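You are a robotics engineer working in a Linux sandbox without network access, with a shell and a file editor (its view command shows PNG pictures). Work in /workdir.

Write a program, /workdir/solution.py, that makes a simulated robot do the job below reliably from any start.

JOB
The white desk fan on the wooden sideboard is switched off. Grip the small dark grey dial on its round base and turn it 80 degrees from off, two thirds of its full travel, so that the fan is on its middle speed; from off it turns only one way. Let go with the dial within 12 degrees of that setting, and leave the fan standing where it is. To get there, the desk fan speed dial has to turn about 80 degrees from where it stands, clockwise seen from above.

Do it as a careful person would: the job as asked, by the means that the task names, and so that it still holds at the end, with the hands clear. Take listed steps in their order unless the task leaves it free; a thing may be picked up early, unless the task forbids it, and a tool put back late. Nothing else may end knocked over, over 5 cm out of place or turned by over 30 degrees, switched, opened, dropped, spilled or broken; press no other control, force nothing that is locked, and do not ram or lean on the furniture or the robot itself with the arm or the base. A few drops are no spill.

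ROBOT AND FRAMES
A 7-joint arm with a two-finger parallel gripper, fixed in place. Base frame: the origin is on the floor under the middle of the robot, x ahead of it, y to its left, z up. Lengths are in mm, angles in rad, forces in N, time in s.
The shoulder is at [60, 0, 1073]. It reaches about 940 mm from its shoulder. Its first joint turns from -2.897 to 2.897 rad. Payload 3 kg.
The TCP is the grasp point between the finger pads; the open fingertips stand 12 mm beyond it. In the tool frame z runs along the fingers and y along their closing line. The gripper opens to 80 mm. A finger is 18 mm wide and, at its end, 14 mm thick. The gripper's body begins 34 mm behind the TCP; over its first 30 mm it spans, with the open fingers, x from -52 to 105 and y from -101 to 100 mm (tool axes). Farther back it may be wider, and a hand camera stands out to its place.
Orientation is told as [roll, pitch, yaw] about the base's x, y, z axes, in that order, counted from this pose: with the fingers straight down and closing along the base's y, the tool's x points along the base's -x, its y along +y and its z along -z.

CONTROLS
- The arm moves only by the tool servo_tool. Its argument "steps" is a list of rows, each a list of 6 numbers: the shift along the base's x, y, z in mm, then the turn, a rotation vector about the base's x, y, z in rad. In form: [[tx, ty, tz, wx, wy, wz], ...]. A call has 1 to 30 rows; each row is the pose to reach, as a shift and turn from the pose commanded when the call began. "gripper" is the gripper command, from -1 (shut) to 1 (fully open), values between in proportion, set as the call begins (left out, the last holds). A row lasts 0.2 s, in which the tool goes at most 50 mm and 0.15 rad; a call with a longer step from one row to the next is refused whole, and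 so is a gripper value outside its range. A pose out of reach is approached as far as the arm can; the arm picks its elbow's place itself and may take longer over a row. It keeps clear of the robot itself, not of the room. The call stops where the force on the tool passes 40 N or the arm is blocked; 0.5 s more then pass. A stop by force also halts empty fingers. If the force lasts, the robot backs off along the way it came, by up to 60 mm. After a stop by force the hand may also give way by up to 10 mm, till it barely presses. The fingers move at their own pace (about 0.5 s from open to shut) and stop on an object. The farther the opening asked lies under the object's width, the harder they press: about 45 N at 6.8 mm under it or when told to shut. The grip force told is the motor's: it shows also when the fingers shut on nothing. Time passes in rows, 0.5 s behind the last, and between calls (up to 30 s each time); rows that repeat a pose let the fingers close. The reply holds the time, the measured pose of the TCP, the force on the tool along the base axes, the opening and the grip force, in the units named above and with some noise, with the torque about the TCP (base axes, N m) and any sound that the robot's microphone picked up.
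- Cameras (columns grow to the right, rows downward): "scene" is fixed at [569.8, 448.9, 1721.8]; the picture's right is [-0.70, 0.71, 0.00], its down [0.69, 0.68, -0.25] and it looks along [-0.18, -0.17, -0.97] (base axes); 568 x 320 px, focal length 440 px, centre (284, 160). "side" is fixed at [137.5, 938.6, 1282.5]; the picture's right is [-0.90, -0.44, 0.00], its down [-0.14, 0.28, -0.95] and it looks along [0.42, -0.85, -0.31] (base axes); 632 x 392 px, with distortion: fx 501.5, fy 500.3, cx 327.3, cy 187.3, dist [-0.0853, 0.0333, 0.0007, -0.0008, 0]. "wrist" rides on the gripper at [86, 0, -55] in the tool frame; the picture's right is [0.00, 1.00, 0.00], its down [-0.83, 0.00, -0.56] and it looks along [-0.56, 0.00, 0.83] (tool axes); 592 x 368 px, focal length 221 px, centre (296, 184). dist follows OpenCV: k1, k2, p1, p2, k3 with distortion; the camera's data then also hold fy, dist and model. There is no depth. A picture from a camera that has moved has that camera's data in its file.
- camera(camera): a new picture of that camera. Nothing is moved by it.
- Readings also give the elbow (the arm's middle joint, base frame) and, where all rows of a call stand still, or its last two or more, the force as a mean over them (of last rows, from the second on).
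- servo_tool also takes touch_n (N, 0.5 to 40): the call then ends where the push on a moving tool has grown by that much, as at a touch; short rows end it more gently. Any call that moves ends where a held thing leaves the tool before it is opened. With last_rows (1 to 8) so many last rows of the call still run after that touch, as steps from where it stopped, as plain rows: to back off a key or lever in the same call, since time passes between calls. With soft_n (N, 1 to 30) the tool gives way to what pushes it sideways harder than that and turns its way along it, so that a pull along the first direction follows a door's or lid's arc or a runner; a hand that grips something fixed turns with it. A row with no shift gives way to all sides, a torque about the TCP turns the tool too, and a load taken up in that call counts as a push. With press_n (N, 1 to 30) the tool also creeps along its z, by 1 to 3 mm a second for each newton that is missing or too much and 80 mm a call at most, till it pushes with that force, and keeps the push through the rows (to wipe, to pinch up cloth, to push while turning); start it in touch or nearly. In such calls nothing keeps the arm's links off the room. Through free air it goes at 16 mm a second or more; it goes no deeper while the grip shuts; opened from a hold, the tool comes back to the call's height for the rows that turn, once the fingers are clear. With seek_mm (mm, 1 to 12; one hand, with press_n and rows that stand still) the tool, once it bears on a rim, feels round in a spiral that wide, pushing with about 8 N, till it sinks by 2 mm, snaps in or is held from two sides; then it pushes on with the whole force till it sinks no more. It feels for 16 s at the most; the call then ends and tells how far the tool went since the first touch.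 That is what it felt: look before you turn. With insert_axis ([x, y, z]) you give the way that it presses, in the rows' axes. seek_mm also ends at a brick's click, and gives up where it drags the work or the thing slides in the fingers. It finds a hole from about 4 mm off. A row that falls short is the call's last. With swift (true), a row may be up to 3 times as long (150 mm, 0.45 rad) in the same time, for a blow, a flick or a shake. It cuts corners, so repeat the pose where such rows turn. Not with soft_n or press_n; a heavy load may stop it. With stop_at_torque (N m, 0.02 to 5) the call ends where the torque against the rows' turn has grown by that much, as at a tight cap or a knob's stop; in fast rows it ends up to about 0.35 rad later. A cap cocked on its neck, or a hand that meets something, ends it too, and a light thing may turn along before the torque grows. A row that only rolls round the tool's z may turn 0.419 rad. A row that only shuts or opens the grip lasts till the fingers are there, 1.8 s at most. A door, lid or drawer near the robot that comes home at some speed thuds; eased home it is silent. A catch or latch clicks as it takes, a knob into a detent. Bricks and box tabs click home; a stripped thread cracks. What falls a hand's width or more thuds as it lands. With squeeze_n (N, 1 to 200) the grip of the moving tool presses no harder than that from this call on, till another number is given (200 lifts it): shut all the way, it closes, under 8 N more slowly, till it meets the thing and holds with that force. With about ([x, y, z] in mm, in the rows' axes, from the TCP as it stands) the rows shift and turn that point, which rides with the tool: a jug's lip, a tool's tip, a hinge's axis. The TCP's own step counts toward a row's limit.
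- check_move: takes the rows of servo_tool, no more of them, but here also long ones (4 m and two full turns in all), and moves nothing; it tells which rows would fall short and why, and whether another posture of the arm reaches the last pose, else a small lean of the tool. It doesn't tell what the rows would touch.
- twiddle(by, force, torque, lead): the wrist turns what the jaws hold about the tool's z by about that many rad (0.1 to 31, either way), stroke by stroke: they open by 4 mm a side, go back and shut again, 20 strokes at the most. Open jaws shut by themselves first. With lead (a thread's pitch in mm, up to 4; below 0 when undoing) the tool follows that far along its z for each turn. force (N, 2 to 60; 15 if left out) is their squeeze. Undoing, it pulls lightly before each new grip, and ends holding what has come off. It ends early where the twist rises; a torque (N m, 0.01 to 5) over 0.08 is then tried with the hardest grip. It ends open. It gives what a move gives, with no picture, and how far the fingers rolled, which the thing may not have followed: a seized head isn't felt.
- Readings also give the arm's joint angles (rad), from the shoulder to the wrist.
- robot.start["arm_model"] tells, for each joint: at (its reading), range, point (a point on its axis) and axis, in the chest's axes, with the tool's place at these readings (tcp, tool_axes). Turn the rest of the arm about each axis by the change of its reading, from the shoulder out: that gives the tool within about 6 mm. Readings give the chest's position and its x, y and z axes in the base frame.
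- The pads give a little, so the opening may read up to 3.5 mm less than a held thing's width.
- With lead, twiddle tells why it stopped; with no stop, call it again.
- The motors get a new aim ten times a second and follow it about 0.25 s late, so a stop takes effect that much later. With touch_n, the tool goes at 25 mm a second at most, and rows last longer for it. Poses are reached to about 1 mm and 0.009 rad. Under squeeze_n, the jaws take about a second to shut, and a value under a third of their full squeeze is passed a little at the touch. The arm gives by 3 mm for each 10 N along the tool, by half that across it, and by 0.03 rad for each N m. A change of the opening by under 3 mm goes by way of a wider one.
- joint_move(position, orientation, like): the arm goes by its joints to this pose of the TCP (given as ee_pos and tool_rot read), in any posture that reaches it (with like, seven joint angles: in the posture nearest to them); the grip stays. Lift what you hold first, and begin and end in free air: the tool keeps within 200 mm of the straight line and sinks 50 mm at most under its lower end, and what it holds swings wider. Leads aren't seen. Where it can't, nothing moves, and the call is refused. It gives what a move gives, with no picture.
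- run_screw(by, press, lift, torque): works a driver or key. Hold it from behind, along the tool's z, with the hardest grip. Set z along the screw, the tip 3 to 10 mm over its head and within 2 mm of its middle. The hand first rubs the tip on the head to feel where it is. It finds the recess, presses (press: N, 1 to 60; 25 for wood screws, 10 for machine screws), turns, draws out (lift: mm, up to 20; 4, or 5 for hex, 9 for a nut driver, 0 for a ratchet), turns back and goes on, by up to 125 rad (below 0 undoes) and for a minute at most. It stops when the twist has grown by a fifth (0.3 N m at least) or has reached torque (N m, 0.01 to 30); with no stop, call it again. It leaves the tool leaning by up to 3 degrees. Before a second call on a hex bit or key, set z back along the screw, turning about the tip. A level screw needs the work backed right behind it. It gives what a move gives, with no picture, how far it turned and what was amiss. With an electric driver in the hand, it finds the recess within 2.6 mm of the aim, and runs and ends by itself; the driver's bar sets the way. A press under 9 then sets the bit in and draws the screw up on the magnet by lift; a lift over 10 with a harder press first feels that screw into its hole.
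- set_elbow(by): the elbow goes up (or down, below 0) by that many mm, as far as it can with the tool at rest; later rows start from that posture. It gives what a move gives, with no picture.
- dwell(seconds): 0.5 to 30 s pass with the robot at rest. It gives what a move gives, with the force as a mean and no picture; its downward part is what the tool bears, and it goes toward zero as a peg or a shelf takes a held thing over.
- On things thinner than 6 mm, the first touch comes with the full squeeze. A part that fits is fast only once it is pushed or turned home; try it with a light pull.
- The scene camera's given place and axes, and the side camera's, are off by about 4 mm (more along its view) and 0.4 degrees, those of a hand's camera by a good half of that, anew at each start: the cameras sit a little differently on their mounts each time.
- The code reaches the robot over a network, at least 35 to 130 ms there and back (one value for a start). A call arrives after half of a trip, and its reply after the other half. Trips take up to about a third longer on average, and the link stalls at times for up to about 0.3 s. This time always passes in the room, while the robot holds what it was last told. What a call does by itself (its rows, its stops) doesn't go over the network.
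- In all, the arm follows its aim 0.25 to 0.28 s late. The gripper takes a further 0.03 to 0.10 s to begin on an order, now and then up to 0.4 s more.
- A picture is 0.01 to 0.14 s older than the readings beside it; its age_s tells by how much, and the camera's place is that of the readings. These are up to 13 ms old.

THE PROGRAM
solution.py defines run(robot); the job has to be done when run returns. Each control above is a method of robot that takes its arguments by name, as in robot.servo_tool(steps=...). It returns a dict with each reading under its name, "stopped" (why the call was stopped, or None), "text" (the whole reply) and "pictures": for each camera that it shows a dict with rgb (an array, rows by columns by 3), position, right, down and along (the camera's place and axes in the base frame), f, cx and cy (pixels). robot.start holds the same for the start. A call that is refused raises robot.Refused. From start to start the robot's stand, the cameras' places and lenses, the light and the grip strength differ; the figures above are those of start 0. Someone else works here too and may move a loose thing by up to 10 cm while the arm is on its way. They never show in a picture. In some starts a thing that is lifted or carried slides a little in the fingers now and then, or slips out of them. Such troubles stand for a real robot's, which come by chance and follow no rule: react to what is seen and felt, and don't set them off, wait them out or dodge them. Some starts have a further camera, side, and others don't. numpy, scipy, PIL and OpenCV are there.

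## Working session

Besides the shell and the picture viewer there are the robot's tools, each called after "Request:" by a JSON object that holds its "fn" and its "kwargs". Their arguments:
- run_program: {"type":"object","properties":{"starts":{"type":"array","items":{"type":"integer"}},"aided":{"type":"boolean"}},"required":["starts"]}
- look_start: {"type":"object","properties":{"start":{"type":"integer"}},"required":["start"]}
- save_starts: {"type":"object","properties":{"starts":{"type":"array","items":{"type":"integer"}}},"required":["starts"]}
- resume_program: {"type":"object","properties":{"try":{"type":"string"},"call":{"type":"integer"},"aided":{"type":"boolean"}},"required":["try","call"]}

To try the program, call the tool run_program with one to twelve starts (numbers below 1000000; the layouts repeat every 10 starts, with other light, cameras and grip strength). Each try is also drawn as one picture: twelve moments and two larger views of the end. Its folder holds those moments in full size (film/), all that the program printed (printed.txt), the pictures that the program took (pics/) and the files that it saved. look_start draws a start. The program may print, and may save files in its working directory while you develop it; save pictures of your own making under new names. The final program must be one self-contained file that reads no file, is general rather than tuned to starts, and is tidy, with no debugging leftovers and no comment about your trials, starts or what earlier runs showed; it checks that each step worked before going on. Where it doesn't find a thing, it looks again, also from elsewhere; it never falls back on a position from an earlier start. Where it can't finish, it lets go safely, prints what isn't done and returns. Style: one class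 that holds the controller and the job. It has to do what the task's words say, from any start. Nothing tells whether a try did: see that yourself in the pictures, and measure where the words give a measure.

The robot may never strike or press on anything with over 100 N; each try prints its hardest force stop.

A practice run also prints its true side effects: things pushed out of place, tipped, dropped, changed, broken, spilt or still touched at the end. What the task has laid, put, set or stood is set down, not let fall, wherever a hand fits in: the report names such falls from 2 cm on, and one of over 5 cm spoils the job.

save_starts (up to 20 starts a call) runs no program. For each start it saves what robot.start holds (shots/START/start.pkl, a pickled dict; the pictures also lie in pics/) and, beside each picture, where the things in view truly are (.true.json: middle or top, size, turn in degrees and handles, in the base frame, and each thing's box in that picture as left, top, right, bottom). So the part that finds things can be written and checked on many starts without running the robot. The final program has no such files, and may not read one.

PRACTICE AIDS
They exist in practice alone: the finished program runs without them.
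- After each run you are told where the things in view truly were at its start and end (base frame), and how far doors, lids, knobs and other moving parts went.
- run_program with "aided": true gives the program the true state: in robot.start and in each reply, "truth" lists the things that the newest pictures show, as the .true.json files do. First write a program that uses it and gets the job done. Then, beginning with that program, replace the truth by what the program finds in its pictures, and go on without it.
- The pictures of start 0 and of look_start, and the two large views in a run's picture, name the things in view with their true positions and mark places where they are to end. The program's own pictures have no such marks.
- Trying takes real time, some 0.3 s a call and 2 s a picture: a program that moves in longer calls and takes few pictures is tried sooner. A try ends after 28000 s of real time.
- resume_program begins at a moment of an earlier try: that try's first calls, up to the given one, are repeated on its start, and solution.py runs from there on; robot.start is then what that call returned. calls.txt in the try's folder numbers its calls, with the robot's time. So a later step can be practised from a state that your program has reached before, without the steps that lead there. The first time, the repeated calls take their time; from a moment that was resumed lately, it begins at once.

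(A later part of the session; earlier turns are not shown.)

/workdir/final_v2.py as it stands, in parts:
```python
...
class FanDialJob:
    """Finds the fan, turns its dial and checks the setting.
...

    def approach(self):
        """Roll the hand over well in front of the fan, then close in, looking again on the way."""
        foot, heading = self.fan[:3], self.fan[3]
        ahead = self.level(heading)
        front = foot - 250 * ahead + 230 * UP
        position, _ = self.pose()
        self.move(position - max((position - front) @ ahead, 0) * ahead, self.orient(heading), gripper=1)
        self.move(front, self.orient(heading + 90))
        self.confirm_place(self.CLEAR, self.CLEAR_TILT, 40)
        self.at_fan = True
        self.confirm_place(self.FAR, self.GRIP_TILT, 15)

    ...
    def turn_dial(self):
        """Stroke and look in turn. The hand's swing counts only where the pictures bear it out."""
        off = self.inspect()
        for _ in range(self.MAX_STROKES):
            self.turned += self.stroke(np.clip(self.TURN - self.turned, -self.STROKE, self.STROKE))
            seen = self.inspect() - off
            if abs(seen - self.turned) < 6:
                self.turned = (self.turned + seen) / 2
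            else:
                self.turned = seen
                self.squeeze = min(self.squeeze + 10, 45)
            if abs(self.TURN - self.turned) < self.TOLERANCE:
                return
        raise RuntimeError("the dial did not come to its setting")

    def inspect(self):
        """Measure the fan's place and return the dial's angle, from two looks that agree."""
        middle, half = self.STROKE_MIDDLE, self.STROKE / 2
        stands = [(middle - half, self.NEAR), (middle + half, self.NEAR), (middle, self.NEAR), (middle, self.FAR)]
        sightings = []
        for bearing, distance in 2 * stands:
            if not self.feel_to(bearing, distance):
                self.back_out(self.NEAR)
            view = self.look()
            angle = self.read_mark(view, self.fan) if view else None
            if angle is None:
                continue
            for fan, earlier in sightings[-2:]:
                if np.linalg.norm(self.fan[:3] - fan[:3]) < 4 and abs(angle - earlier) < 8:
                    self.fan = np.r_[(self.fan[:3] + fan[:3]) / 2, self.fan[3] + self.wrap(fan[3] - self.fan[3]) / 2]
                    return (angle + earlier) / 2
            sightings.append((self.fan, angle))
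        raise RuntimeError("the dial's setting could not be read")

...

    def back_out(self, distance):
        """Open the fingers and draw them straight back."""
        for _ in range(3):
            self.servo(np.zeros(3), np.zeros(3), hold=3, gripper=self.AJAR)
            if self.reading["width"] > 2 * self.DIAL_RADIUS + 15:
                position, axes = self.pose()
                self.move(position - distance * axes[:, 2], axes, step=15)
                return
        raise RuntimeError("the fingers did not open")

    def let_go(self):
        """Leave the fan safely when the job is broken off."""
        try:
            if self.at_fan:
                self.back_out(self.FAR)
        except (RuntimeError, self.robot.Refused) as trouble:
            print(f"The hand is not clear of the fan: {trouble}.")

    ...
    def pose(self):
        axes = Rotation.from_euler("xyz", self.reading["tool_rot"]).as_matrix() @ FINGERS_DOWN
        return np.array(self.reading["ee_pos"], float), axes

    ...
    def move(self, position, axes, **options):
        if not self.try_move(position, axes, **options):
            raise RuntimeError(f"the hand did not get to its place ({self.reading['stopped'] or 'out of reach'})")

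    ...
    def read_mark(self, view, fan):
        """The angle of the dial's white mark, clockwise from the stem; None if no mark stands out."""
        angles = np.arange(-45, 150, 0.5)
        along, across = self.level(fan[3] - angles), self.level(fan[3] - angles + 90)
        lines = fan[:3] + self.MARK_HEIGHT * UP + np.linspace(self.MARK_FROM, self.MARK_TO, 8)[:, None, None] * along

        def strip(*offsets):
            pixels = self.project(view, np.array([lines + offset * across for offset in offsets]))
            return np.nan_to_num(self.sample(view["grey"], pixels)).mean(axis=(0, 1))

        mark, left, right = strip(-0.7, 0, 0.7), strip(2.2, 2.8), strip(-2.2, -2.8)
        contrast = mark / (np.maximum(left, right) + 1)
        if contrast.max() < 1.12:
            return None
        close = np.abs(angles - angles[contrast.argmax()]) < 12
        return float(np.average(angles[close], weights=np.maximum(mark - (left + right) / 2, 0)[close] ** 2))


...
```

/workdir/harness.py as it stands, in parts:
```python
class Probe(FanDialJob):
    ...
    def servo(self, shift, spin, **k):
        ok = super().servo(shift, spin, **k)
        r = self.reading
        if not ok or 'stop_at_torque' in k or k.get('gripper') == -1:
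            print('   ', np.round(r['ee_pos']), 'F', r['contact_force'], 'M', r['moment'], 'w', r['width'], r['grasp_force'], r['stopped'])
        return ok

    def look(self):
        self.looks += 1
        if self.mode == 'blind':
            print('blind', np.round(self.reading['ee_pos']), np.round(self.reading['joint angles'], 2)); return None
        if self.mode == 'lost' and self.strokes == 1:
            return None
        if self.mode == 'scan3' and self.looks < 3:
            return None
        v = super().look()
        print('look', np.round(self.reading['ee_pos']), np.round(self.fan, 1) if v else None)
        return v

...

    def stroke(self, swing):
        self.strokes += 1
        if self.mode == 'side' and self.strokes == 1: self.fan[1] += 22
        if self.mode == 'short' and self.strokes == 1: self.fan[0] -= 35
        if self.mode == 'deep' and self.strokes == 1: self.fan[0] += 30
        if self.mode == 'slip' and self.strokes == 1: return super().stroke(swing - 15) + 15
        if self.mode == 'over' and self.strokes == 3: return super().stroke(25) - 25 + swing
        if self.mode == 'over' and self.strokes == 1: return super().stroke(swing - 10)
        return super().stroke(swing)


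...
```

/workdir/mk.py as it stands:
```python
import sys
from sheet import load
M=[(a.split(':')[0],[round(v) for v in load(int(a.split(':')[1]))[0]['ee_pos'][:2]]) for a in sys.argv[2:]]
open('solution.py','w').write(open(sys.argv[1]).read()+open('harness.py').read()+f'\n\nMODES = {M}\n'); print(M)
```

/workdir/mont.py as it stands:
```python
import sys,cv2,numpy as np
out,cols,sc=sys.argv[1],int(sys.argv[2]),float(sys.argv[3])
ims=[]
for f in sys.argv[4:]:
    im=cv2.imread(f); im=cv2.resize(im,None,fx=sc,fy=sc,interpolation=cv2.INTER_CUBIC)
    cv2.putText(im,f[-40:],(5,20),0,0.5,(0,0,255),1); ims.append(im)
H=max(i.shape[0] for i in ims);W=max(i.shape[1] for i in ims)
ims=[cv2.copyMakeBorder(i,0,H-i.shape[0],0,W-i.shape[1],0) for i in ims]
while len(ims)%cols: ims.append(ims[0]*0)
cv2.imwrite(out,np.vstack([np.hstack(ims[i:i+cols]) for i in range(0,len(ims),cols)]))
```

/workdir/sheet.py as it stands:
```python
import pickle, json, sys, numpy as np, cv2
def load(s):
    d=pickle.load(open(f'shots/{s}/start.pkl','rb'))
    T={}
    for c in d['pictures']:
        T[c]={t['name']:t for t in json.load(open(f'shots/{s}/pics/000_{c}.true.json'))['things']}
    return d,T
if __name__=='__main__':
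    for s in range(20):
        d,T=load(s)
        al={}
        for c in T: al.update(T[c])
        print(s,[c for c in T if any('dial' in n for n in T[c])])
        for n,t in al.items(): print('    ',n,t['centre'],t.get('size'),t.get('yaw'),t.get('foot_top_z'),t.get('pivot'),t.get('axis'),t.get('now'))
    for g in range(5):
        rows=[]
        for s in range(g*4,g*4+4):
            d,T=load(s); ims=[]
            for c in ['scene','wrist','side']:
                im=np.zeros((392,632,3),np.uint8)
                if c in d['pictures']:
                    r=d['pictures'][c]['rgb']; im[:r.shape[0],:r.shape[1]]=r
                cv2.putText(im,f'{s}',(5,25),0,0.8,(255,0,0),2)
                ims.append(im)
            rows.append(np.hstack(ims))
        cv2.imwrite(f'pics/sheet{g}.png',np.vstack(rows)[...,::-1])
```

Request:
{"fn": "save_starts", "kwargs": {"starts": [100,1101,2202,3303,4404,5505,6606,7707,8808,9909,123450,234561,345672,456783,567894,678905,789016,890127,901238,999999]}}

```text
shots/100: start.pkl, pics/000_scene.true.json, pics/000_wrist.true.json, pics/000_side.true.json
shots/1101: start.pkl, pics/000_scene.true.json, pics/000_wrist.true.json, pics/000_side.true.json
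shots/2202: start.pkl, pics/000_scene.true.json, pics/000_wrist.true.json, pics/000_side.true.json
shots/3303: start.pkl, pics/000_scene.true.json, pics/000_wrist.true.json, pics/000_side.true.json
shots/4404: start.pkl, pics/000_scene.true.json, pics/000_wrist.true.json, pics/000_side.true.json
shots/5505: start.pkl, pics/000_scene.true.json, pics/000_wrist.true.json, pics/000_side.true.json
shots/6606: start.pkl, pics/000_scene.true.json, pics/000_wrist.true.json, pics/000_side.true.json
shots/7707: start.pkl, pics/000_scene.true.json, pics/000_wrist.true.json, pics/000_side.true.json
shots/8808: start.pkl, pics/000_scene.true.json, pics/000_wrist.true.json, pics/000_side.true.json
shots/9909: start.pkl, pics/000_scene.true.json, pics/000_wrist.true.json, pics/000_side.true.json
shots/123450: start.pkl, pics/000_scene.true.json, pics/000_wrist.true.json, pics/000_side.true.json
shots/234561: start.pkl, pics/000_scene.true.json, pics/000_wrist.true.json, pics/000_side.true.json
shots/345672: start.pkl, pics/000_scene.true.json, pics/000_wrist.true.json, pics/000_side.true.json
shots/456783: start.pkl, pics/000_scene.true.json, pics/000_wrist.true.json, pics/000_side.true.json
shots/567894: start.pkl, pics/000_scene.true.json, pics/000_wrist.true.json, pics/000_side.true.json
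shots/678905: start.pkl, pics/000_scene.true.json, pics/000_wrist.true.json, pics/000_side.true.json
shots/789016: start.pkl, pics/000_scene.true.json, pics/000_wrist.true.json, pics/000_side.true.json
shots/890127: start.pkl, pics/000_scene.true.json, pics/000_wrist.true.json, pics/000_side.true.json
shots/901238: start.pkl, pics/000_scene.true.json, pics/000_wrist.true.json, pics/000_side.true.json
shots/999999: start.pkl, pics/000_scene.true.json, pics/000_wrist.true.json, pics/000_side.true.json
```

Request:
{"fn": "save_starts", "kwargs": {"starts": [200,201,202,203,204,205,206,207,208,209,210,211,212,213,214,215,216,217,218,219]}}

```text
shots/200: start.pkl, pics/000_scene.true.json, pics/000_wrist.true.json, pics/000_side.true.json
shots/201: start.pkl, pics/000_scene.true.json, pics/000_wrist.true.json, pics/000_side.true.json
shots/202: start.pkl, pics/000_scene.true.json, pics/000_wrist.true.json, pics/000_side.true.json
shots/203: start.pkl, pics/000_scene.true.json, pics/000_wrist.true.json, pics/000_side.true.json
shots/204: start.pkl, pics/000_scene.true.json, pics/000_wrist.true.json, pics/000_side.true.json
shots/205: start.pkl, pics/000_scene.true.json, pics/000_wrist.true.json, pics/000_side.true.json
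shots/206: start.pkl, pics/000_scene.true.json, pics/000_wrist.true.json, pics/000_side.true.json
shots/207: start.pkl, pics/000_scene.true.json, pics/000_wrist.true.json, pics/000_side.true.json
shots/208: start.pkl, pics/000_scene.true.json, pics/000_wrist.true.json, pics/000_side.true.json
shots/209: start.pkl, pics/000_scene.true.json, pics/000_wrist.true.json, pics/000_side.true.json
shots/210: start.pkl, pics/000_scene.true.json, pics/000_wrist.true.json, pics/000_side.true.json
shots/211: start.pkl, pics/000_scene.true.json, pics/000_wrist.true.json, pics/000_side.true.json
shots/212: start.pkl, pics/000_scene.true.json, pics/000_wrist.true.json, pics/000_side.true.json
shots/213: start.pkl, pics/000_scene.true.json, pics/000_wrist.true.json, pics/000_side.true.json
shots/214: start.pkl, pics/000_scene.true.json, pics/000_wrist.true.json, pics/000_side.true.json
shots/215: start.pkl, pics/000_scene.true.json, pics/000_wrist.true.json, pics/000_side.true.json
shots/216: start.pkl, pics/000_scene.true.json, pics/000_wrist.true.json, pics/000_side.true.json
shots/217: start.pkl, pics/000_scene.true.json, pics/000_wrist.true.json, pics/000_side.true.json
shots/218: start.pkl, pics/000_scene.true.json, pics/000_wrist.true.json, pics/000_side.true.json
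shots/219: start.pkl, pics/000_scene.true.json, pics/000_wrist.true.json, pics/000_side.true.json
```

```bash
cd /workdir && (python3 t15.py 0 > o7.txt 2>&1 &  python3 t15.py 1 > o12.txt 2>&1; wait); cut -c1-400 o7.txt o12.txt
```

```text
5 side none; 11 wrist none; 12 side none; 13 side none; 18 wrist none; 19 side none; 200 wrist none; 202 wrist none; 202 side none; 
BAD 205 side [ -1.  -26.9 -23.8  -3.5]
208 wrist none; 211 side none; 
BAD 214 side [ 31.9  -7.9 -15.3  -0.5]
5505 side none; 456783 side none; 789016 wrist none; 
wrist 54 of 60 [ -1.3  -6.4 -13.9  -1.2] [17.  13.6  1.9  4. ]
side 52 of 60 [ -5.3 -26.9 -23.8  -5. ] [31.9 27.4 -3.2  4.6]
[]
(221, (368, 592, 3)) [-88   0  56] None [513. 320. 856.]
(221, (368, 592, 3)) [-88   0  56] None [513. 370. 856.]
(221, (368, 592, 3)) [-88   0  56] None [563. 420. 856.]
(221, (368, 592, 3)) [-84   0  56] None [513. 320. 856.]
(221, (368, 592, 3)) [-84   0  56] None [513. 370. 856.]
(221, (368, 592, 3)) [-84   0  56] None [563. 420. 856.]
5 side none; 11 wrist none; 12 side none; 13 side none; 18 wrist none; 19 side none; 202 side none; 206 side none; 208 wrist none; 211 side none; 5505 side none; 456783 side none; 789016 wrist none; 
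wrist 56 of 60 [ -1.9  -6.3 -14.7  -1.5] [16.8 13.7  2.   3.9]
side 51 of 60 [ -1.  -24.7 -22.6  -5.2] [29.9 -0.7 -3.7  1.1]
```

Request:
{"fn": "run_program", "kwargs": {"starts": [40,41,42,43,44,45,46,47,48,49,202,208], "aided": false}}

```text
start 40: the program ran to its end; ended at 66 s after 32 calls; force stops 0; side effects: none; picture: runs/010_start40/film.png
truly, at the start (base frame, mm): desk fan speed dial middle [563.0, 420.0, 867.0], turned to 0.0 degrees (shut 0.0, open 120.0); desk fan vanes middle [591.0, 420.0, 1085.0], turned to 0.0 degrees (shut 0.0, open 180.0); desk fan middle [633.0, 420.0, 1019.0], turned -90.0 degrees
truly, at the end (base frame, mm): desk fan speed dial middle [563.0, 420.0, 867.0], turned to 79.4 degrees (shut 0.0, open 120.0); desk fan vanes middle [591.0, 420.0, 1085.0], turned to 34765.1 degrees (shut 0.0, open 180.0); desk fan middle [633.0, 420.0, 1019.0], turned -90.0 degrees
truly, parts that move: desk fan speed dial turns from 0 (shut) to 120 (open) degrees: 0 at the start, 0 to 79.4 on the way, 79.4 at the end; desk fan vanes turns from 0 (shut) to 180 (open) degrees: 0 at the start, 0 to 34765.1 on the way, 34765.1 at the end; left sideboard door turns from 0 (shut) to 108 (open) degrees: 0 at the start, 0 to 0 on the way, 0 at the end
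Done: the dial stands about 80 degrees from off and the hand is clear.

start 41: the program ran to its end; ended at 68 s after 32 calls; force stops 0; side effects: none; picture: runs/010_start41/film.png
truly, at the start (base frame, mm): desk fan speed dial middle [513.0, 370.0, 867.0], turned to 0.0 degrees (shut 0.0, open 120.0); desk fan vanes middle [541.0, 370.0, 1085.0], turned to 0.0 degrees (shut 0.0, open 180.0); desk fan middle [583.0, 370.0, 1019.0], turned -90.0 degrees
truly, at the end (base frame, mm): desk fan speed dial middle [513.0, 370.0, 867.0], turned to 79.5 degrees (shut 0.0, open 120.0); desk fan vanes middle [541.0, 370.0, 1085.0], turned to 81762.4 degrees (shut 0.0, open 180.0); desk fan middle [583.0, 370.0, 1019.0], turned -90.0 degrees
truly, parts that move: desk fan speed dial turns from 0 (shut) to 120 (open) degrees: 0 at the start, 0 to 79.5 on the way, 79.5 at the end; desk fan vanes turns from 0 (shut) to 180 (open) degrees: 0 at the start, 0 to 81762.4 on the way, 81762.4 at the end; left sideboard door turns from 0 (shut) to 108 (open) degrees: 0 at the start, 0 to 0 on the way, 0 at the end
Done: the dial stands about 80 degrees from off and the hand is clear.

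start 42: the program ran to its end; ended at 66 s after 32 calls; force stops 0; side effects: none; picture: runs/010_start42/film.png
truly, at the start (base frame, mm): desk fan speed dial middle [513.0, 320.0, 867.0], turned to 0.0 degrees (shut 0.0, open 120.0); desk fan vanes middle [541.0, 320.0, 1085.0], turned to 0.0 degrees (shut 0.0, open 180.0)
truly, at the end (base frame, mm): desk fan speed dial middle [513.0, 320.0, 867.0], turned to 80.1 degrees (shut 0.0, open 120.0); desk fan vanes middle [541.0, 320.0, 1085.0], turned to 36433.4 degrees (shut 0.0, open 180.0); desk fan middle [583.0, 320.0, 1019.0], turned -90.0 degrees
truly, parts that move: desk fan speed dial turns from 0 (shut) to 120 (open) degrees: 0 at the start, 0 to 80.1 on the way, 80.1 at the end; desk fan vanes turns from 0 (shut) to 180 (open) degrees: 0 at the start, 0 to 36433.4 on the way, 36433.4 at the end; left sideboard door turns from 0 (shut) to 108 (open) degrees: 0 at the start, 0 to 0 on the way, 0 at the end
Done: the dial stands about 81 degrees from off and the hand is clear.

start 43: the program ran to its end; ended at 67 s after 32 calls; force stops 0; side effects: none; picture: runs/010_start43/film.png
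truly, at the start (base frame, mm): desk fan speed dial middle [563.0, 420.0, 867.0], turned to 0.0 degrees (shut 0.0, open 120.0); desk fan vanes middle [591.0, 420.0, 1085.0], turned to 0.0 degrees (shut 0.0, open 180.0); wicker basket middle [668.0, 0.0, 885.0], turned -86.0 degrees; desk fan middle [633.0, 420.0, 1019.0], turned -90.0 degrees
truly, at the end (base frame, mm): desk fan speed dial middle [563.0, 420.0, 867.0], turned to 80.2 degrees (shut 0.0, open 120.0); desk fan vanes middle [591.0, 420.0, 1085.0], turned to 37596.1 degrees (shut 0.0, open 180.0); desk fan middle [633.0, 420.0, 1019.0], turned -90.0 degrees
truly, parts that move: desk fan speed dial turns from 0 (shut) to 120 (open) degrees: 0 at the start, 0 to 80.2 on the way, 80.2 at the end; desk fan vanes turns from 0 (shut) to 180 (open) degrees: 0 at the start, 0 to 37596.1 on the way, 37596.1 at the end; left sideboard door turns from 0 (shut) to 108 (open) degrees: 0 at the start, 0 to 0 on the way, 0 at the end
Done: the dial stands about 79 degrees from off and the hand is clear.

start 44: the program ran to its end; ended at 68 s after 32 calls; force stops 0; side effects: none; picture: runs/010_start44/film.png
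truly, at the start (base frame, mm): desk fan speed dial middle [513.0, 370.0, 867.0], turned to 0.0 degrees (shut 0.0, open 120.0); desk fan vanes middle [541.0, 370.0, 1085.0], turned to 0.0 degrees (shut 0.0, open 180.0); wicker basket middle [618.0, -50.0, 885.0], turned -86.0 degrees; desk fan middle [583.0, 370.0, 1019.0], turned -90.0 degrees
truly, at the end (base frame, mm): desk fan speed dial middle [513.0, 370.0, 867.0], turned to 81.2 degrees (shut 0.0, open 120.0); desk fan vanes middle [541.0, 370.0, 1085.0], turned to 43408.8 degrees (shut 0.0, open 180.0); desk fan middle [583.0, 370.0, 1019.0], turned -90.0 degrees
truly, parts that move: desk fan speed dial turns from 0 (shut) to 120 (open) degrees: 0 at the start, 0 to 81.2 on the way, 81.2 at the end; desk fan vanes turns from 0 (shut) to 180 (open) degrees: 0 at the start, 0 to 43408.8 on the way, 43408.8 at the end; left sideboard door turns from 0 (shut) to 108 (open) degrees: 0 at the start, 0 to 0 on the way, 0 at the end
Done: the dial stands about 81 degrees from off and the hand is clear.

start 45: the program ran to its end; ended at 67 s after 32 calls; force stops 0; side effects: none; picture: runs/010_start45/film.png
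truly, at the start (base frame, mm): desk fan speed dial middle [513.0, 320.0, 867.0], turned to 0.0 degrees (shut 0.0, open 120.0); wicker basket middle [618.0, -100.0, 885.0], turned -86.0 degrees; desk fan vanes middle [541.0, 320.0, 1085.0], turned to 0.0 degrees (shut 0.0, open 180.0)
truly, at the end (base frame, mm): desk fan speed dial middle [513.0, 320.0, 867.0], turned to 79.7 degrees (shut 0.0, open 120.0); desk fan vanes middle [541.0, 320.0, 1085.0], turned to 35750.9 degrees (shut 0.0, open 180.0); desk fan middle [583.0, 320.0, 1019.0], turned -90.0 degrees
truly, parts that move: desk fan speed dial turns from 0 (shut) to 120 (open) degrees: 0 at the start, 0 to 79.7 on the way, 79.7 at the end; desk fan vanes turns from 0 (shut) to 180 (open) degrees: 0 at the start, 0 to 35750.9 on the way, 35750.9 at the end; left sideboard door turns from 0 (shut) to 108 (open) degrees: 0 at the start, 0 to 0 on the way, 0 at the end
Done: the dial stands about 81 degrees from off and the hand is clear.

start 46: the program ran to its end; ended at 66 s after 32 calls; force stops 0; side effects: none; picture: runs/010_start46/film.png
truly, at the start (base frame, mm): desk fan speed dial middle [563.0, 420.0, 867.0], turned to 0.0 degrees (shut 0.0, open 120.0); desk fan vanes middle [591.0, 420.0, 1085.0], turned to 0.0 degrees (shut 0.0, open 180.0); desk fan middle [633.0, 420.0, 1019.0], turned -90.0 degrees
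truly, at the end (base frame, mm): desk fan speed dial middle [563.0, 420.0, 867.0], turned to 80.0 degrees (shut 0.0, open 120.0); desk fan vanes middle [591.0, 420.0, 1085.0], turned to 37318.1 degrees (shut 0.0, open 180.0); desk fan middle [633.0, 420.0, 1019.0], turned -90.0 degrees
truly, parts that move: desk fan speed dial turns from 0 (shut) to 120 (open) degrees: 0 at the start, 0 to 80 on the way, 80 at the end; desk fan vanes turns from 0 (shut) to 180 (open) degrees: 0 at the start, 0 to 37318.1 on the way, 37318.1 at the end
Done: the dial stands about 78 degrees from off and the hand is clear.

start 47: the program ran to its end; ended at 66 s after 32 calls; force stops 0; side effects: none; picture: runs/010_start47/film.png
truly, at the start (base frame, mm): desk fan speed dial middle [513.0, 370.0, 867.0], turned to 0.0 degrees (shut 0.0, open 120.0); desk fan vanes middle [541.0, 370.0, 1085.0], turned to 0.0 degrees (shut 0.0, open 180.0); desk fan middle [583.0, 370.0, 1019.0], turned -90.0 degrees
truly, at the end (base frame, mm): desk fan speed dial middle [513.0, 370.0, 867.0], turned to 79.9 degrees (shut 0.0, open 120.0); desk fan vanes middle [541.0, 370.0, 1085.0], turned to 37242.2 degrees (shut 0.0, open 180.0); desk fan middle [583.0, 370.0, 1019.0], turned -90.0 degrees
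truly, parts that move: desk fan speed dial turns from 0 (shut) to 120 (open) degrees: 0 at the start, 0 to 79.9 on the way, 79.9 at the end; desk fan vanes turns from 0 (shut) to 180 (open) degrees: 0 at the start, 0 to 37242.2 on the way, 37242.2 at the end; left sideboard door turns from 0 (shut) to 108 (open) degrees: 0 at the start, 0 to 0 on the way, 0 at the end
Done: the dial stands about 78 degrees from off and the hand is clear.

start 48: the program ran to its end; ended at 68 s after 32 calls; force stops 0; side effects: none; picture: runs/010_start48/film.png
truly, at the start (base frame, mm): desk fan speed dial middle [513.0, 320.0, 867.0], turned to 0.0 degrees (shut 0.0, open 120.0); desk fan vanes middle [541.0, 320.0, 1085.0], turned to 0.0 degrees (shut 0.0, open 180.0); desk fan middle [583.0, 320.0, 1019.0], turned -90.0 degrees; desk fan plug middle [838.0, 160.0, 960.0], turned -90.0 degrees; wicker basket middle [618.0, -100.0, 885.0], turned -86.0 degrees; desk fan cord middle [778.0, 104.0, 828.0]
truly, at the end (base frame, mm): desk fan speed dial middle [513.0, 320.0, 867.0], turned to 80.0 degrees (shut 0.0, open 120.0); desk fan vanes middle [541.0, 320.0, 1085.0], turned to 36964.2 degrees (shut 0.0, open 180.0); desk fan middle [583.0, 320.0, 1019.0], turned -90.0 degrees
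truly, parts that move: desk fan speed dial turns from 0 (shut) to 120 (open) degrees: 0 at the start, 0 to 80 on the way, 80 at the end; desk fan vanes turns from 0 (shut) to 180 (open) degrees: 0 at the start, 0 to 36964.2 on the way, 36964.2 at the end; left sideboard door turns from 0 (shut) to 108 (open) degrees: 0 at the start, 0 to 0 on the way, 0 at the end
Done: the dial stands about 81 degrees from off and the hand is clear.

start 49: the program ran to its end; ended at 68 s after 32 calls; force stops 0; side effects: none; picture: runs/010_start49/film.png
truly, at the start (base frame, mm): desk fan speed dial middle [513.0, 370.0, 867.0], turned to 0.0 degrees (shut 0.0, open 120.0); desk fan vanes middle [541.0, 370.0, 1085.0], turned to 0.0 degrees (shut 0.0, open 180.0)
truly, at the end (base frame, mm): desk fan speed dial middle [513.0, 370.0, 867.0], turned to 80.0 degrees (shut 0.0, open 120.0); desk fan vanes middle [541.0, 370.0, 1085.0], turned to 38632.3 degrees (shut 0.0, open 180.0); desk fan middle [583.0, 370.0, 1019.0], turned -90.0 degrees
truly, parts that move: desk fan speed dial turns from 0 (shut) to 120 (open) degrees: 0 at the start, 0 to 80 on the way, 80 at the end; desk fan vanes turns from 0 (shut) to 180 (open) degrees: 0 at the start, 0 to 38632.3 on the way, 38632.3 at the end; left sideboard door turns from 0 (shut) to 108 (open) degrees: 0 at the start, 0 to 0 on the way, 0 at the end
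Done: the dial stands about 79 degrees from off and the hand is clear.

start 202: the program ran to its end; ended at 74 s after 35 calls; force stops 0; side effects: none; picture: runs/010_start202/film.png
truly, at the start (base frame, mm): desk fan speed dial middle [513.0, 320.0, 867.0], turned to 0.0 degrees (shut 0.0, open 120.0); desk fan vanes middle [541.0, 320.0, 1085.0], turned to 0.0 degrees (shut 0.0, open 180.0); desk fan middle [583.0, 320.0, 1019.0], turned -90.0 degrees
truly, at the end (base frame, mm): desk fan speed dial middle [513.0, 320.0, 867.0], turned to 80.6 degrees (shut 0.0, open 120.0); desk fan vanes middle [541.0, 320.0, 1085.0], turned to 42246.4 degrees (shut 0.0, open 180.0); desk fan middle [583.0, 320.0, 1019.0], turned -90.0 degrees
truly, parts that move: desk fan speed dial turns from 0 (shut) to 120 (open) degrees: 0 at the start, 0 to 80.6 on the way, 80.6 at the end; desk fan vanes turns from 0 (shut) to 180 (open) degrees: 0 at the start, 0 to 42246.4 on the way, 42246.4 at the end; left sideboard door turns from 0 (shut) to 108 (open) degrees: 0 at the start, 0 to 0 on the way, 0 at the end
Done: the dial stands about 80 degrees from off and the hand is clear.

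start 208: the program ran to its end; ended at 67 s after 32 calls; force stops 0; side effects: none; picture: runs/010_start208/film.png
truly, at the start (base frame, mm): desk fan speed dial middle [513.0, 320.0, 867.0], turned to 0.0 degrees (shut 0.0, open 120.0); desk fan vanes middle [541.0, 320.0, 1085.0], turned to 0.0 degrees (shut 0.0, open 180.0); desk fan middle [583.0, 320.0, 1019.0], turned -90.0 degrees
truly, at the end (base frame, mm): desk fan speed dial middle [513.0, 320.0, 867.0], turned to 79.3 degrees (shut 0.0, open 120.0); desk fan vanes middle [541.0, 320.0, 1085.0], turned to 36029.0 degrees (shut 0.0, open 180.0); desk fan middle [583.0, 320.0, 1019.0], turned -90.0 degrees
truly, parts that move: desk fan speed dial turns from 0 (shut) to 120 (open) degrees: 0 at the start, 0 to 79.3 on the way, 79.3 at the end; desk fan vanes turns from 0 (shut) to 180 (open) degrees: 0 at the start, 0 to 36029 on the way, 36029 at the end; left sideboard door turns from 0 (shut) to 108 (open) degrees: 0 at the start, 0 to 0 on the way, 0 at the end
Done: the dial stands about 79 degrees from off and the hand is clear.
```

```bash
cd /workdir && python3 - <<'E'
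import glob,os,numpy as np
from sheet import load
o=[]
for s in sorted(int(os.path.basename(p)) for p in glob.glob('shots/*')):
    d,T=load(s); al={}
    for c in T: al.update(T[c])
    D=np.array([t for k,t in al.items() if 'dial' in k][0]['pivot'])
    o.append((s,*np.round(d['ee_pos']),*np.round(np.array(d['ee_pos'])-D)[:2],*np.round(d['tool_rot'],2)))
o=np.array(o); np.set_printoptions(suppress=True,linewidth=200)
print(o.min(0)); print(o.max(0)); print(o[np.argsort(-o[:,4])[:10]])
E
```

```text
[   0.   81. -108. 1117. -433. -492.    0.    0.    0.]
[999999.    551.    536.   1221.     38.    168.      0.      0.      0.]
[[  2202.    551.    -18.   1164.     38.   -338.      0.      0.      0.]
 [    14.    531.     80.   1173.     18.   -290.      0.      0.      0.]
 [    18.    517.    129.   1183.      4.   -191.      0.      0.      0.]
 [345672.    502.   -106.   1207.    -11.   -426.      0.      0.      0.]
 [   200.    542.     15.   1117.    -21.   -405.      0.      0.      0.]
 [   218.    485.    -74.   1135.    -28.   -394.      0.      0.      0.]
 [789016.    524.    -66.   1146.    -39.   -486.      0.      0.      0.]
 [    16.    521.     50.   1158.    -42.   -370.      0.      0.      0.]
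 [678905.    471.    -10.   1195.    -42.   -330.      0.      0.      0.]
 [  6606.    520.    -72.   1196.    -43.   -492.      0.      0.      0.]]
```

View /workdir/runs/010_start202/film.png

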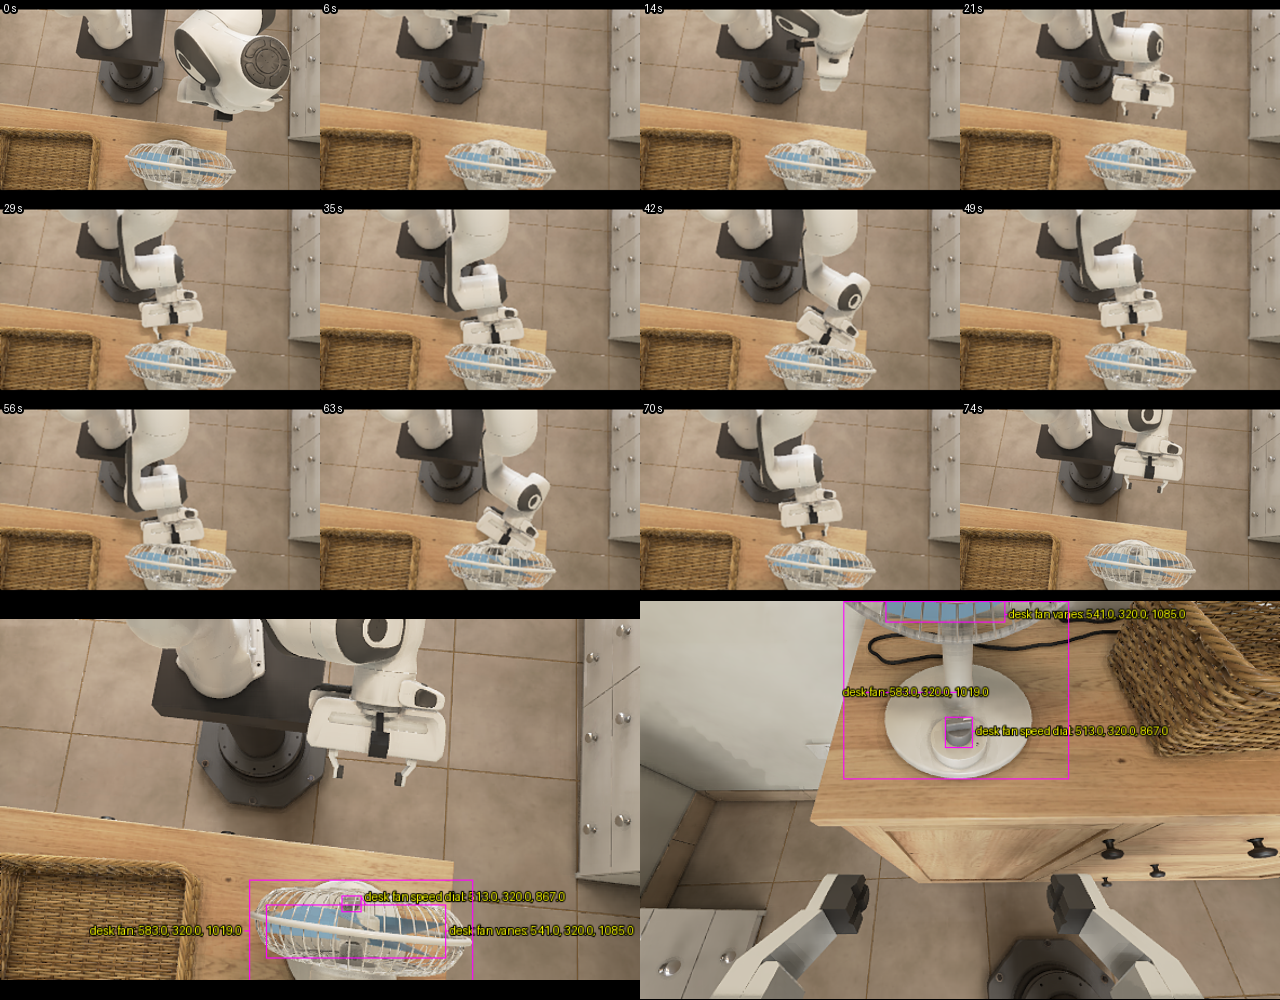

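```bash
cd /workdir && python3 - <<'E'
s=open('harness.py').read()
s=s.replace("    def stroke(self, swing):","""    def approach(self):
        super().approach()
        if self.mode == 'toward': self.fan[0] += 75
        if self.mode == 'aside': self.fan[1] += 100
        if self.mode == 'aside2': self.fan[:2] += [50, -85]

    def stroke(self, swing):""")
s=s.replace("if not ok or 'stop_at_torque' in k or k.get('gripper') == -1:","if not ok:").replace("np.round(self.fan, 1) if v","np.round(self.fan, 1).tolist() if v")
open('harness.py','w').write(s)
E
python3 mk.py final_v2.py side:3 slip:7 toward:1 aside:2 aside2:4 lost:9
```

```text
[('side', [398, 101]), ('slip', [97, 436]), ('toward', [426, -6]), ('aside', [269, 310]), ('aside2', [358, 423]), ('lost', [403, 253])]
```

Request:
{"fn": "run_program", "kwargs": {"starts": [3,7,1,2,4,9], "aided": false}}

```text
start 3: the program ran to its end; ended at 80 s after 40 calls; force stops 0; side effects: none; picture: runs/011_start3/film.png
truly, at the start (base frame, mm): desk fan speed dial middle [563.0, 420.0, 867.0], turned to 0.0 degrees (shut 0.0, open 120.0); desk fan vanes middle [591.0, 420.0, 1085.0], turned to 0.0 degrees (shut 0.0, open 180.0)
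truly, at the end (base frame, mm): desk fan speed dial middle [563.0, 420.0, 867.0], turned to 79.8 degrees (shut 0.0, open 120.0); desk fan vanes middle [591.0, 420.0, 1085.0], turned to 35852.0 degrees (shut 0.0, open 180.0); desk fan middle [633.0, 420.0, 1019.0], turned -90.0 degrees
truly, parts that move: desk fan speed dial turns from 0 (shut) to 120 (open) degrees: 0 at the start, 0 to 79.8 on the way, 79.8 at the end; desk fan vanes turns from 0 (shut) to 180 (open) degrees: 0 at the start, 0 to 35852 on the way, 35852 at the end; left sideboard door turns from 0 (shut) to 108 (open) degrees: 0 at the start, 0 to 0 on the way, 0 at the end
mode side
look [376. 420. 971.] [566.1, 419.9, 852.8, -0.1]
look [439. 418. 900.] [564.6, 420.1, 855.0, -0.1]
look [510. 447. 885.] [562.4, 420.3, 855.6, -1.0]
look [508. 406. 885.] [563.1, 420.1, 855.7, 0.2]
    [533. 436. 878.] F [-3.7, -0.6, 1.8] M [-0.07, 0.06, -0.1] w 56.1 0.1 stopped in row 12: the force on the tool changed by as much as was asked; the commanded pose now lies on the row's line, as far along as the tool got
look [511. 468. 884.] [562.6, 419.7, 855.6, -1.4]
look [508. 406. 886.] [563.1, 420.3, 855.9, 0.2]
look [511. 446. 886.] [562.6, 420.4, 855.7, -1.0]
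look [507. 407. 884.] [563.1, 420.4, 855.9, 0.1]
look [511. 445. 885.] [562.5, 420.7, 855.6, -1.0]
look [507. 407. 885.] [563.1, 420.6, 855.9, 0.1]
Done: the dial stands about 79 degrees from off and the hand is clear.

start 7: the program ran to its end; ended at 84 s after 42 calls; force stops 0; side effects: none; picture: runs/011_start7/film.png
truly, at the start (base frame, mm): desk fan speed dial middle [513.0, 370.0, 867.0], turned to 0.0 degrees (shut 0.0, open 120.0)
truly, at the end (base frame, mm): desk fan speed dial middle [513.0, 370.0, 867.0], turned to 75.7 degrees (shut 0.0, open 120.0); desk fan vanes middle [541.0, 370.0, 1085.0], turned to 83111.5 degrees (shut 0.0, open 180.0); desk fan middle [583.0, 370.0, 1019.0], turned -90.0 degrees
truly, parts that move: desk fan speed dial turns from 0 (shut) to 120 (open) degrees: 0 at the start, 0 to 75.8 on the way, 75.7 at the end; desk fan vanes turns from 0 (shut) to 180 (open) degrees: 0 at the start, 0 to 83111.5 on the way, 83111.5 at the end; left sideboard door turns from 0 (shut) to 108 (open) degrees: 0 at the start, 0 to 0 on the way, 0 at the end
mode slip
look [334. 369. 972.] [515.5, 369.9, 856.2, -0.2]
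look [389. 370. 905.] [514.2, 369.9, 857.1, -0.0]
look [465. 397. 886.] [512.6, 370.3, 857.1, -0.9]
look [454. 354. 887.] [513.1, 369.7, 857.2, 0.6]
look [460. 395. 886.] [512.5, 370.4, 857.2, -0.9]
look [457. 358. 886.] [512.8, 369.5, 857.1, 0.6]
look [459. 396. 888.] [512.6, 370.4, 857.0, -0.9]
look [455. 355. 887.] [512.9, 369.5, 857.3, 0.7]
look [461. 396. 886.] [512.7, 370.3, 857.3, -0.9]
look [457. 356. 885.] [512.8, 369.8, 857.4, 0.6]
Done: the dial stands about 79 degrees from off and the hand is clear.

start 1: the program ran to its end; ended at 73 s after 34 calls; force stops 0; side effects: none; picture: runs/011_start1/film.png
truly, at the start (base frame, mm): desk fan speed dial middle [513.0, 370.0, 867.0], turned to 0.0 degrees (shut 0.0, open 120.0); wicker basket middle [618.0, -50.0, 885.0], turned -86.0 degrees; desk fan vanes middle [541.0, 370.0, 1085.0], turned to 0.0 degrees (shut 0.0, open 180.0); desk fan middle [583.0, 370.0, 1019.0], turned -90.0 degrees
truly, at the end (base frame, mm): desk fan speed dial middle [513.0, 370.0, 867.0], turned to 99.9 degrees (shut 0.0, open 120.0); desk fan vanes middle [541.0, 370.0, 1085.0], turned to 107376.1 degrees (shut 0.0, open 180.0); desk fan middle [583.0, 370.0, 1019.0], turned -90.0 degrees
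truly, parts that move: desk fan speed dial turns from 0 (shut) to 120 (open) degrees: 0 at the start, 0 to 99.9 on the way, 99.9 at the end; desk fan vanes turns from 0 (shut) to 180 (open) degrees: 0 at the start, 0 to 107376 on the way, 107376 at the end; left sideboard door turns from 0 (shut) to 108 (open) degrees: 0 at the start, 0 to 0 on the way, 0 at the end
mode toward
look [321. 371. 977.] [515.4, 370.7, 854.4, 0.2]
look [388. 370. 903.] [514.1, 370.5, 856.2, 0.1]
    [520. 393. 886.] F [-4.8, -0.1, -0.8] M [-0.03, -0.45, 0.1] w 80.2 0.1 stopped in row 5: the force on the tool changed by as much as was asked; the commanded pose now lies on the row's line, as far along as the tool got
look [468. 413. 901.] [512.7, 371.1, 856.3, -1.2]
look [456. 358. 887.] [512.8, 370.8, 856.8, 0.3]
look [460. 396. 886.] [513.0, 370.5, 856.7, -0.6]
look [456. 356. 885.] [512.6, 370.1, 856.8, 0.7]
look [461. 395. 886.] [512.8, 370.7, 856.9, -0.6]
look [456. 357. 887.] [512.7, 370.1, 856.7, 0.6]
Done: the dial stands about 79 degrees from off and the hand is clear.

start 2: the program ran to its end; ended at 76 s after 34 calls; force stops 0; side effects: none; picture: runs/011_start2/film.png
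truly, at the start (base frame, mm): desk fan speed dial middle [513.0, 320.0, 867.0], turned to 0.0 degrees (shut 0.0, open 120.0); desk fan vanes middle [541.0, 320.0, 1085.0], turned to 0.0 degrees (shut 0.0, open 180.0); desk fan middle [583.0, 320.0, 1019.0], turned -90.0 degrees
truly, at the end (base frame, mm): desk fan speed dial middle [513.0, 320.0, 867.0], turned to 80.0 degrees (shut 0.0, open 120.0); desk fan vanes middle [541.0, 320.0, 1085.0], turned to 37794.6 degrees (shut 0.0, open 180.0); desk fan middle [583.0, 320.0, 1019.0], turned -90.0 degrees
truly, parts that move: desk fan speed dial turns from 0 (shut) to 120 (open) degrees: 0 at the start, 0 to 80 on the way, 80 at the end; desk fan vanes turns from 0 (shut) to 180 (open) degrees: 0 at the start, 0 to 37794.6 on the way, 37794.6 at the end; left sideboard door turns from 0 (shut) to 108 (open) degrees: 0 at the start, 0 to 0 on the way, 0 at the end
mode aside
look [324. 322. 974.] [515.7, 318.9, 854.4, -0.3]
look [388. 319. 903.] [514.4, 319.4, 856.8, -0.3]
look [463. 445. 886.] [512.0, 318.6, 857.1, -3.2]
look [456. 306. 886.] [513.3, 319.8, 856.9, 0.0]
look [455. 326. 886.] [512.6, 319.6, 856.8, -0.5]
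look [460. 345. 886.] [512.2, 319.6, 856.9, -1.2]
look [457. 307. 885.] [512.8, 320.0, 857.2, 0.1]
look [460. 344. 887.] [512.0, 319.0, 857.1, -1.1]
look [457. 304. 887.] [512.8, 319.8, 856.8, 0.2]
Done: the dial stands about 80 degrees from off and the hand is clear.

start 4: the program ran to its end; ended at 74 s after 34 calls; force stops 0; side effects: none; picture: runs/011_start4/film.png
truly, at the start (base frame, mm): desk fan speed dial middle [513.0, 370.0, 867.0], turned to 0.0 degrees (shut 0.0, open 120.0); desk fan vanes middle [541.0, 370.0, 1085.0], turned to 0.0 degrees (shut 0.0, open 180.0); desk fan middle [583.0, 370.0, 1019.0], turned -90.0 degrees
truly, at the end (base frame, mm): desk fan speed dial middle [513.0, 370.0, 867.0], turned to 79.9 degrees (shut 0.0, open 120.0); desk fan vanes middle [541.0, 370.0, 1085.0], turned to 38986.2 degrees (shut 0.0, open 180.0); desk fan middle [583.0, 370.0, 1019.0], turned -90.0 degrees
truly, parts that move: desk fan speed dial turns from 0 (shut) to 120 (open) degrees: 0 at the start, 0 to 79.9 on the way, 79.9 at the end; desk fan vanes turns from 0 (shut) to 180 (open) degrees: 0 at the start, 0 to 38986.2 on the way, 38986.2 at the end; left sideboard door turns from 0 (shut) to 108 (open) degrees: 0 at the start, 0 to 0 on the way, 0 at the end
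mode aside2
look [322. 373. 983.] [514.7, 369.0, 852.7, -0.5]
look [389. 370. 900.] [514.0, 369.7, 855.4, -0.4]
    [472. 330. 890.] F [-4.0, 1.0, 0.1] M [0.04, 0.02, 0.16] w 80.0 0.0 stopped in row 4: the force on the tool changed by as much as was asked; the commanded pose now lies on the row's line, as far along as the tool got
look [418. 348. 906.] [513.3, 370.2, 855.2, -0.0]
look [458. 356. 885.] [513.1, 370.0, 856.1, 0.1]
look [460. 394. 885.] [512.7, 369.9, 856.1, -0.8]
look [456. 355. 885.] [513.1, 369.9, 856.1, 0.2]
look [460. 395. 886.] [512.4, 369.5, 856.2, -0.9]
look [458. 356. 885.] [513.1, 369.6, 856.0, 0.1]
Done: the dial stands about 78 degrees from off and the hand is clear.

start 9: the program ran to its end; ended at 66 s after 26 calls; force stops 0; side effects: none; picture: runs/011_start9/film.png
truly, at the start (base frame, mm): desk fan speed dial middle [513.0, 370.0, 867.0], turned to 0.0 degrees (shut 0.0, open 120.0); desk fan vanes middle [541.0, 370.0, 1085.0], turned to 0.0 degrees (shut 0.0, open 180.0); desk fan middle [583.0, 370.0, 1019.0], turned -90.0 degrees
truly, at the end (base frame, mm): desk fan speed dial middle [513.0, 370.0, 867.0], turned to 39.7 degrees (shut 0.0, open 120.0); desk fan vanes middle [541.0, 370.0, 1085.0], turned to -0.0 degrees (shut 0.0, open 180.0); desk fan middle [583.0, 370.0, 1019.0], turned -90.0 degrees
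truly, parts that move: desk fan speed dial turns from 0 (shut) to 120 (open) degrees: 0 at the start, 0 to 39.7 on the way, 39.7 at the end; desk fan vanes turns from 0 (shut) to 180 (open) degrees: 0 at the start, 0 to 0 on the way, -0 at the end; left sideboard door turns from 0 (shut) to 108 (open) degrees: 0 at the start, 0 to 0 on the way, 0 at the end
mode lost
look [320. 370. 978.] [515.6, 370.5, 855.6, -0.0]
look [390. 371. 902.] [513.7, 370.4, 856.9, 0.0]
look [462. 394. 888.] [512.4, 370.7, 857.0, -0.8]
look [456. 357. 886.] [512.5, 370.2, 857.2, 0.6]
Not done: the dial's setting could not be read. The dial is turned by about 40 of 80 degrees.
```

```bash
cd /workdir && ls runs/011_start1/pics/*wrist.png && python3 mont.py pics/v3.png 3 1.0 $(ls runs/011_start1/pics/*wrist.png | sed -n 3,5p)
```

```text
runs/011_start1/pics/000_wrist.png
runs/011_start1/pics/005_wrist.png
runs/011_start1/pics/008_wrist.png
runs/011_start1/pics/013_wrist.png
runs/011_start1/pics/016_wrist.png
runs/011_start1/pics/027_wrist.png
runs/011_start1/pics/029_wrist.png
runs/011_start1/pics/040_wrist.png
runs/011_start1/pics/042_wrist.png
```

View /workdir/pics/v3.png

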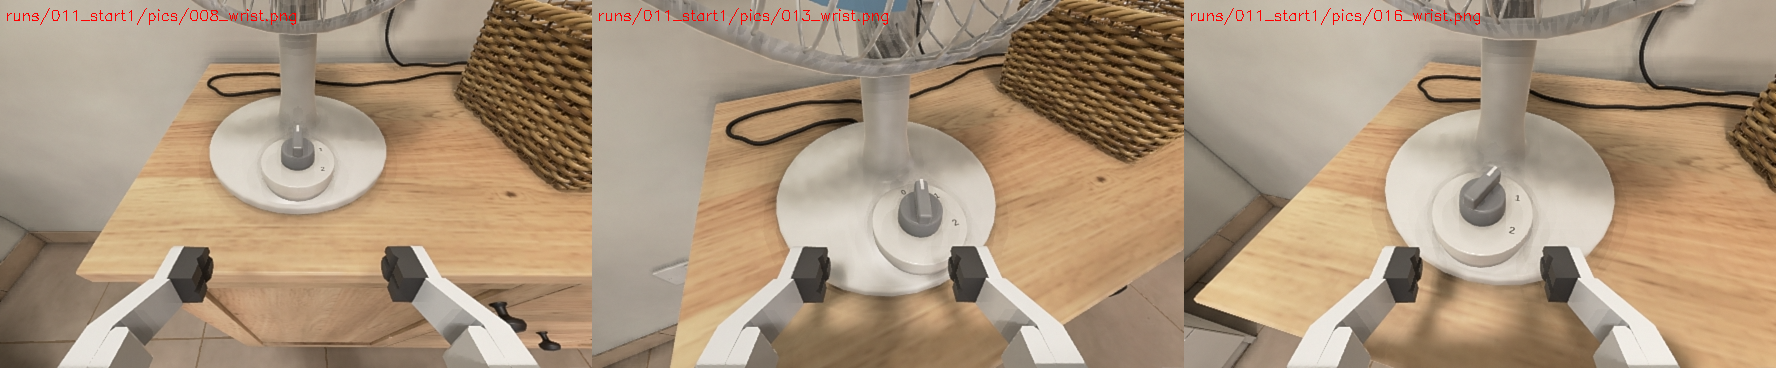

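```bash
cd /workdir && python3 - <<'E'
s=open('final_v2.py').read()
s=s.replace("        off = self.inspect()\n","        self.turned = self.inspect()\n").replace("seen = self.inspect() - off","seen = self.inspect()")
s=s.replace("return the dial's angle, from two looks that agree.","return the dial's angle from off, by two looks that agree.")
s=s.replace("The angle of the dial's white mark, clockwise from the stem; None if no mark stands out.","The clockwise angle of the dial's white mark from off, where it points at the stem; None if not seen.")
old=s[s.index("    def back_out"):s.index("    def let_go")]
s=s.replace(old,'''    def back_out(self, distance):
        """Open the fingers, unless they are open already, and draw them straight back."""
        for _ in range(4):
            if self.reading["width"] > 2 * self.DIAL_RADIUS + 15:
                position, axes = self.pose()
                self.move(position - distance * axes[:, 2], axes, step=15)
                return
            self.servo(np.zeros(3), np.zeros(3), hold=3, gripper=self.AJAR)
        raise RuntimeError("the fingers did not open")

''')
open('final_v3.py','w').write(s)
h=open('harness.py').read()
h=h.replace("        if self.mode == 'aside':","        if self.mode == 'preturned':\n            self.inspect(); FanDialJob.stroke(self, 22)\n        if self.mode == 'aside':")
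open('harness.py','w').write(h)
E
python3 mk.py final_v3.py toward:1 toward:0 toward:5 preturned:2 short:4 deep:6 over:8
```

```text
[('toward', [426, -6]), ('toward', [272, 350]), ('toward', [173, 486]), ('preturned', [269, 310]), ('short', [358, 423]), ('deep', [319, 272]), ('over', [421, 35])]
```

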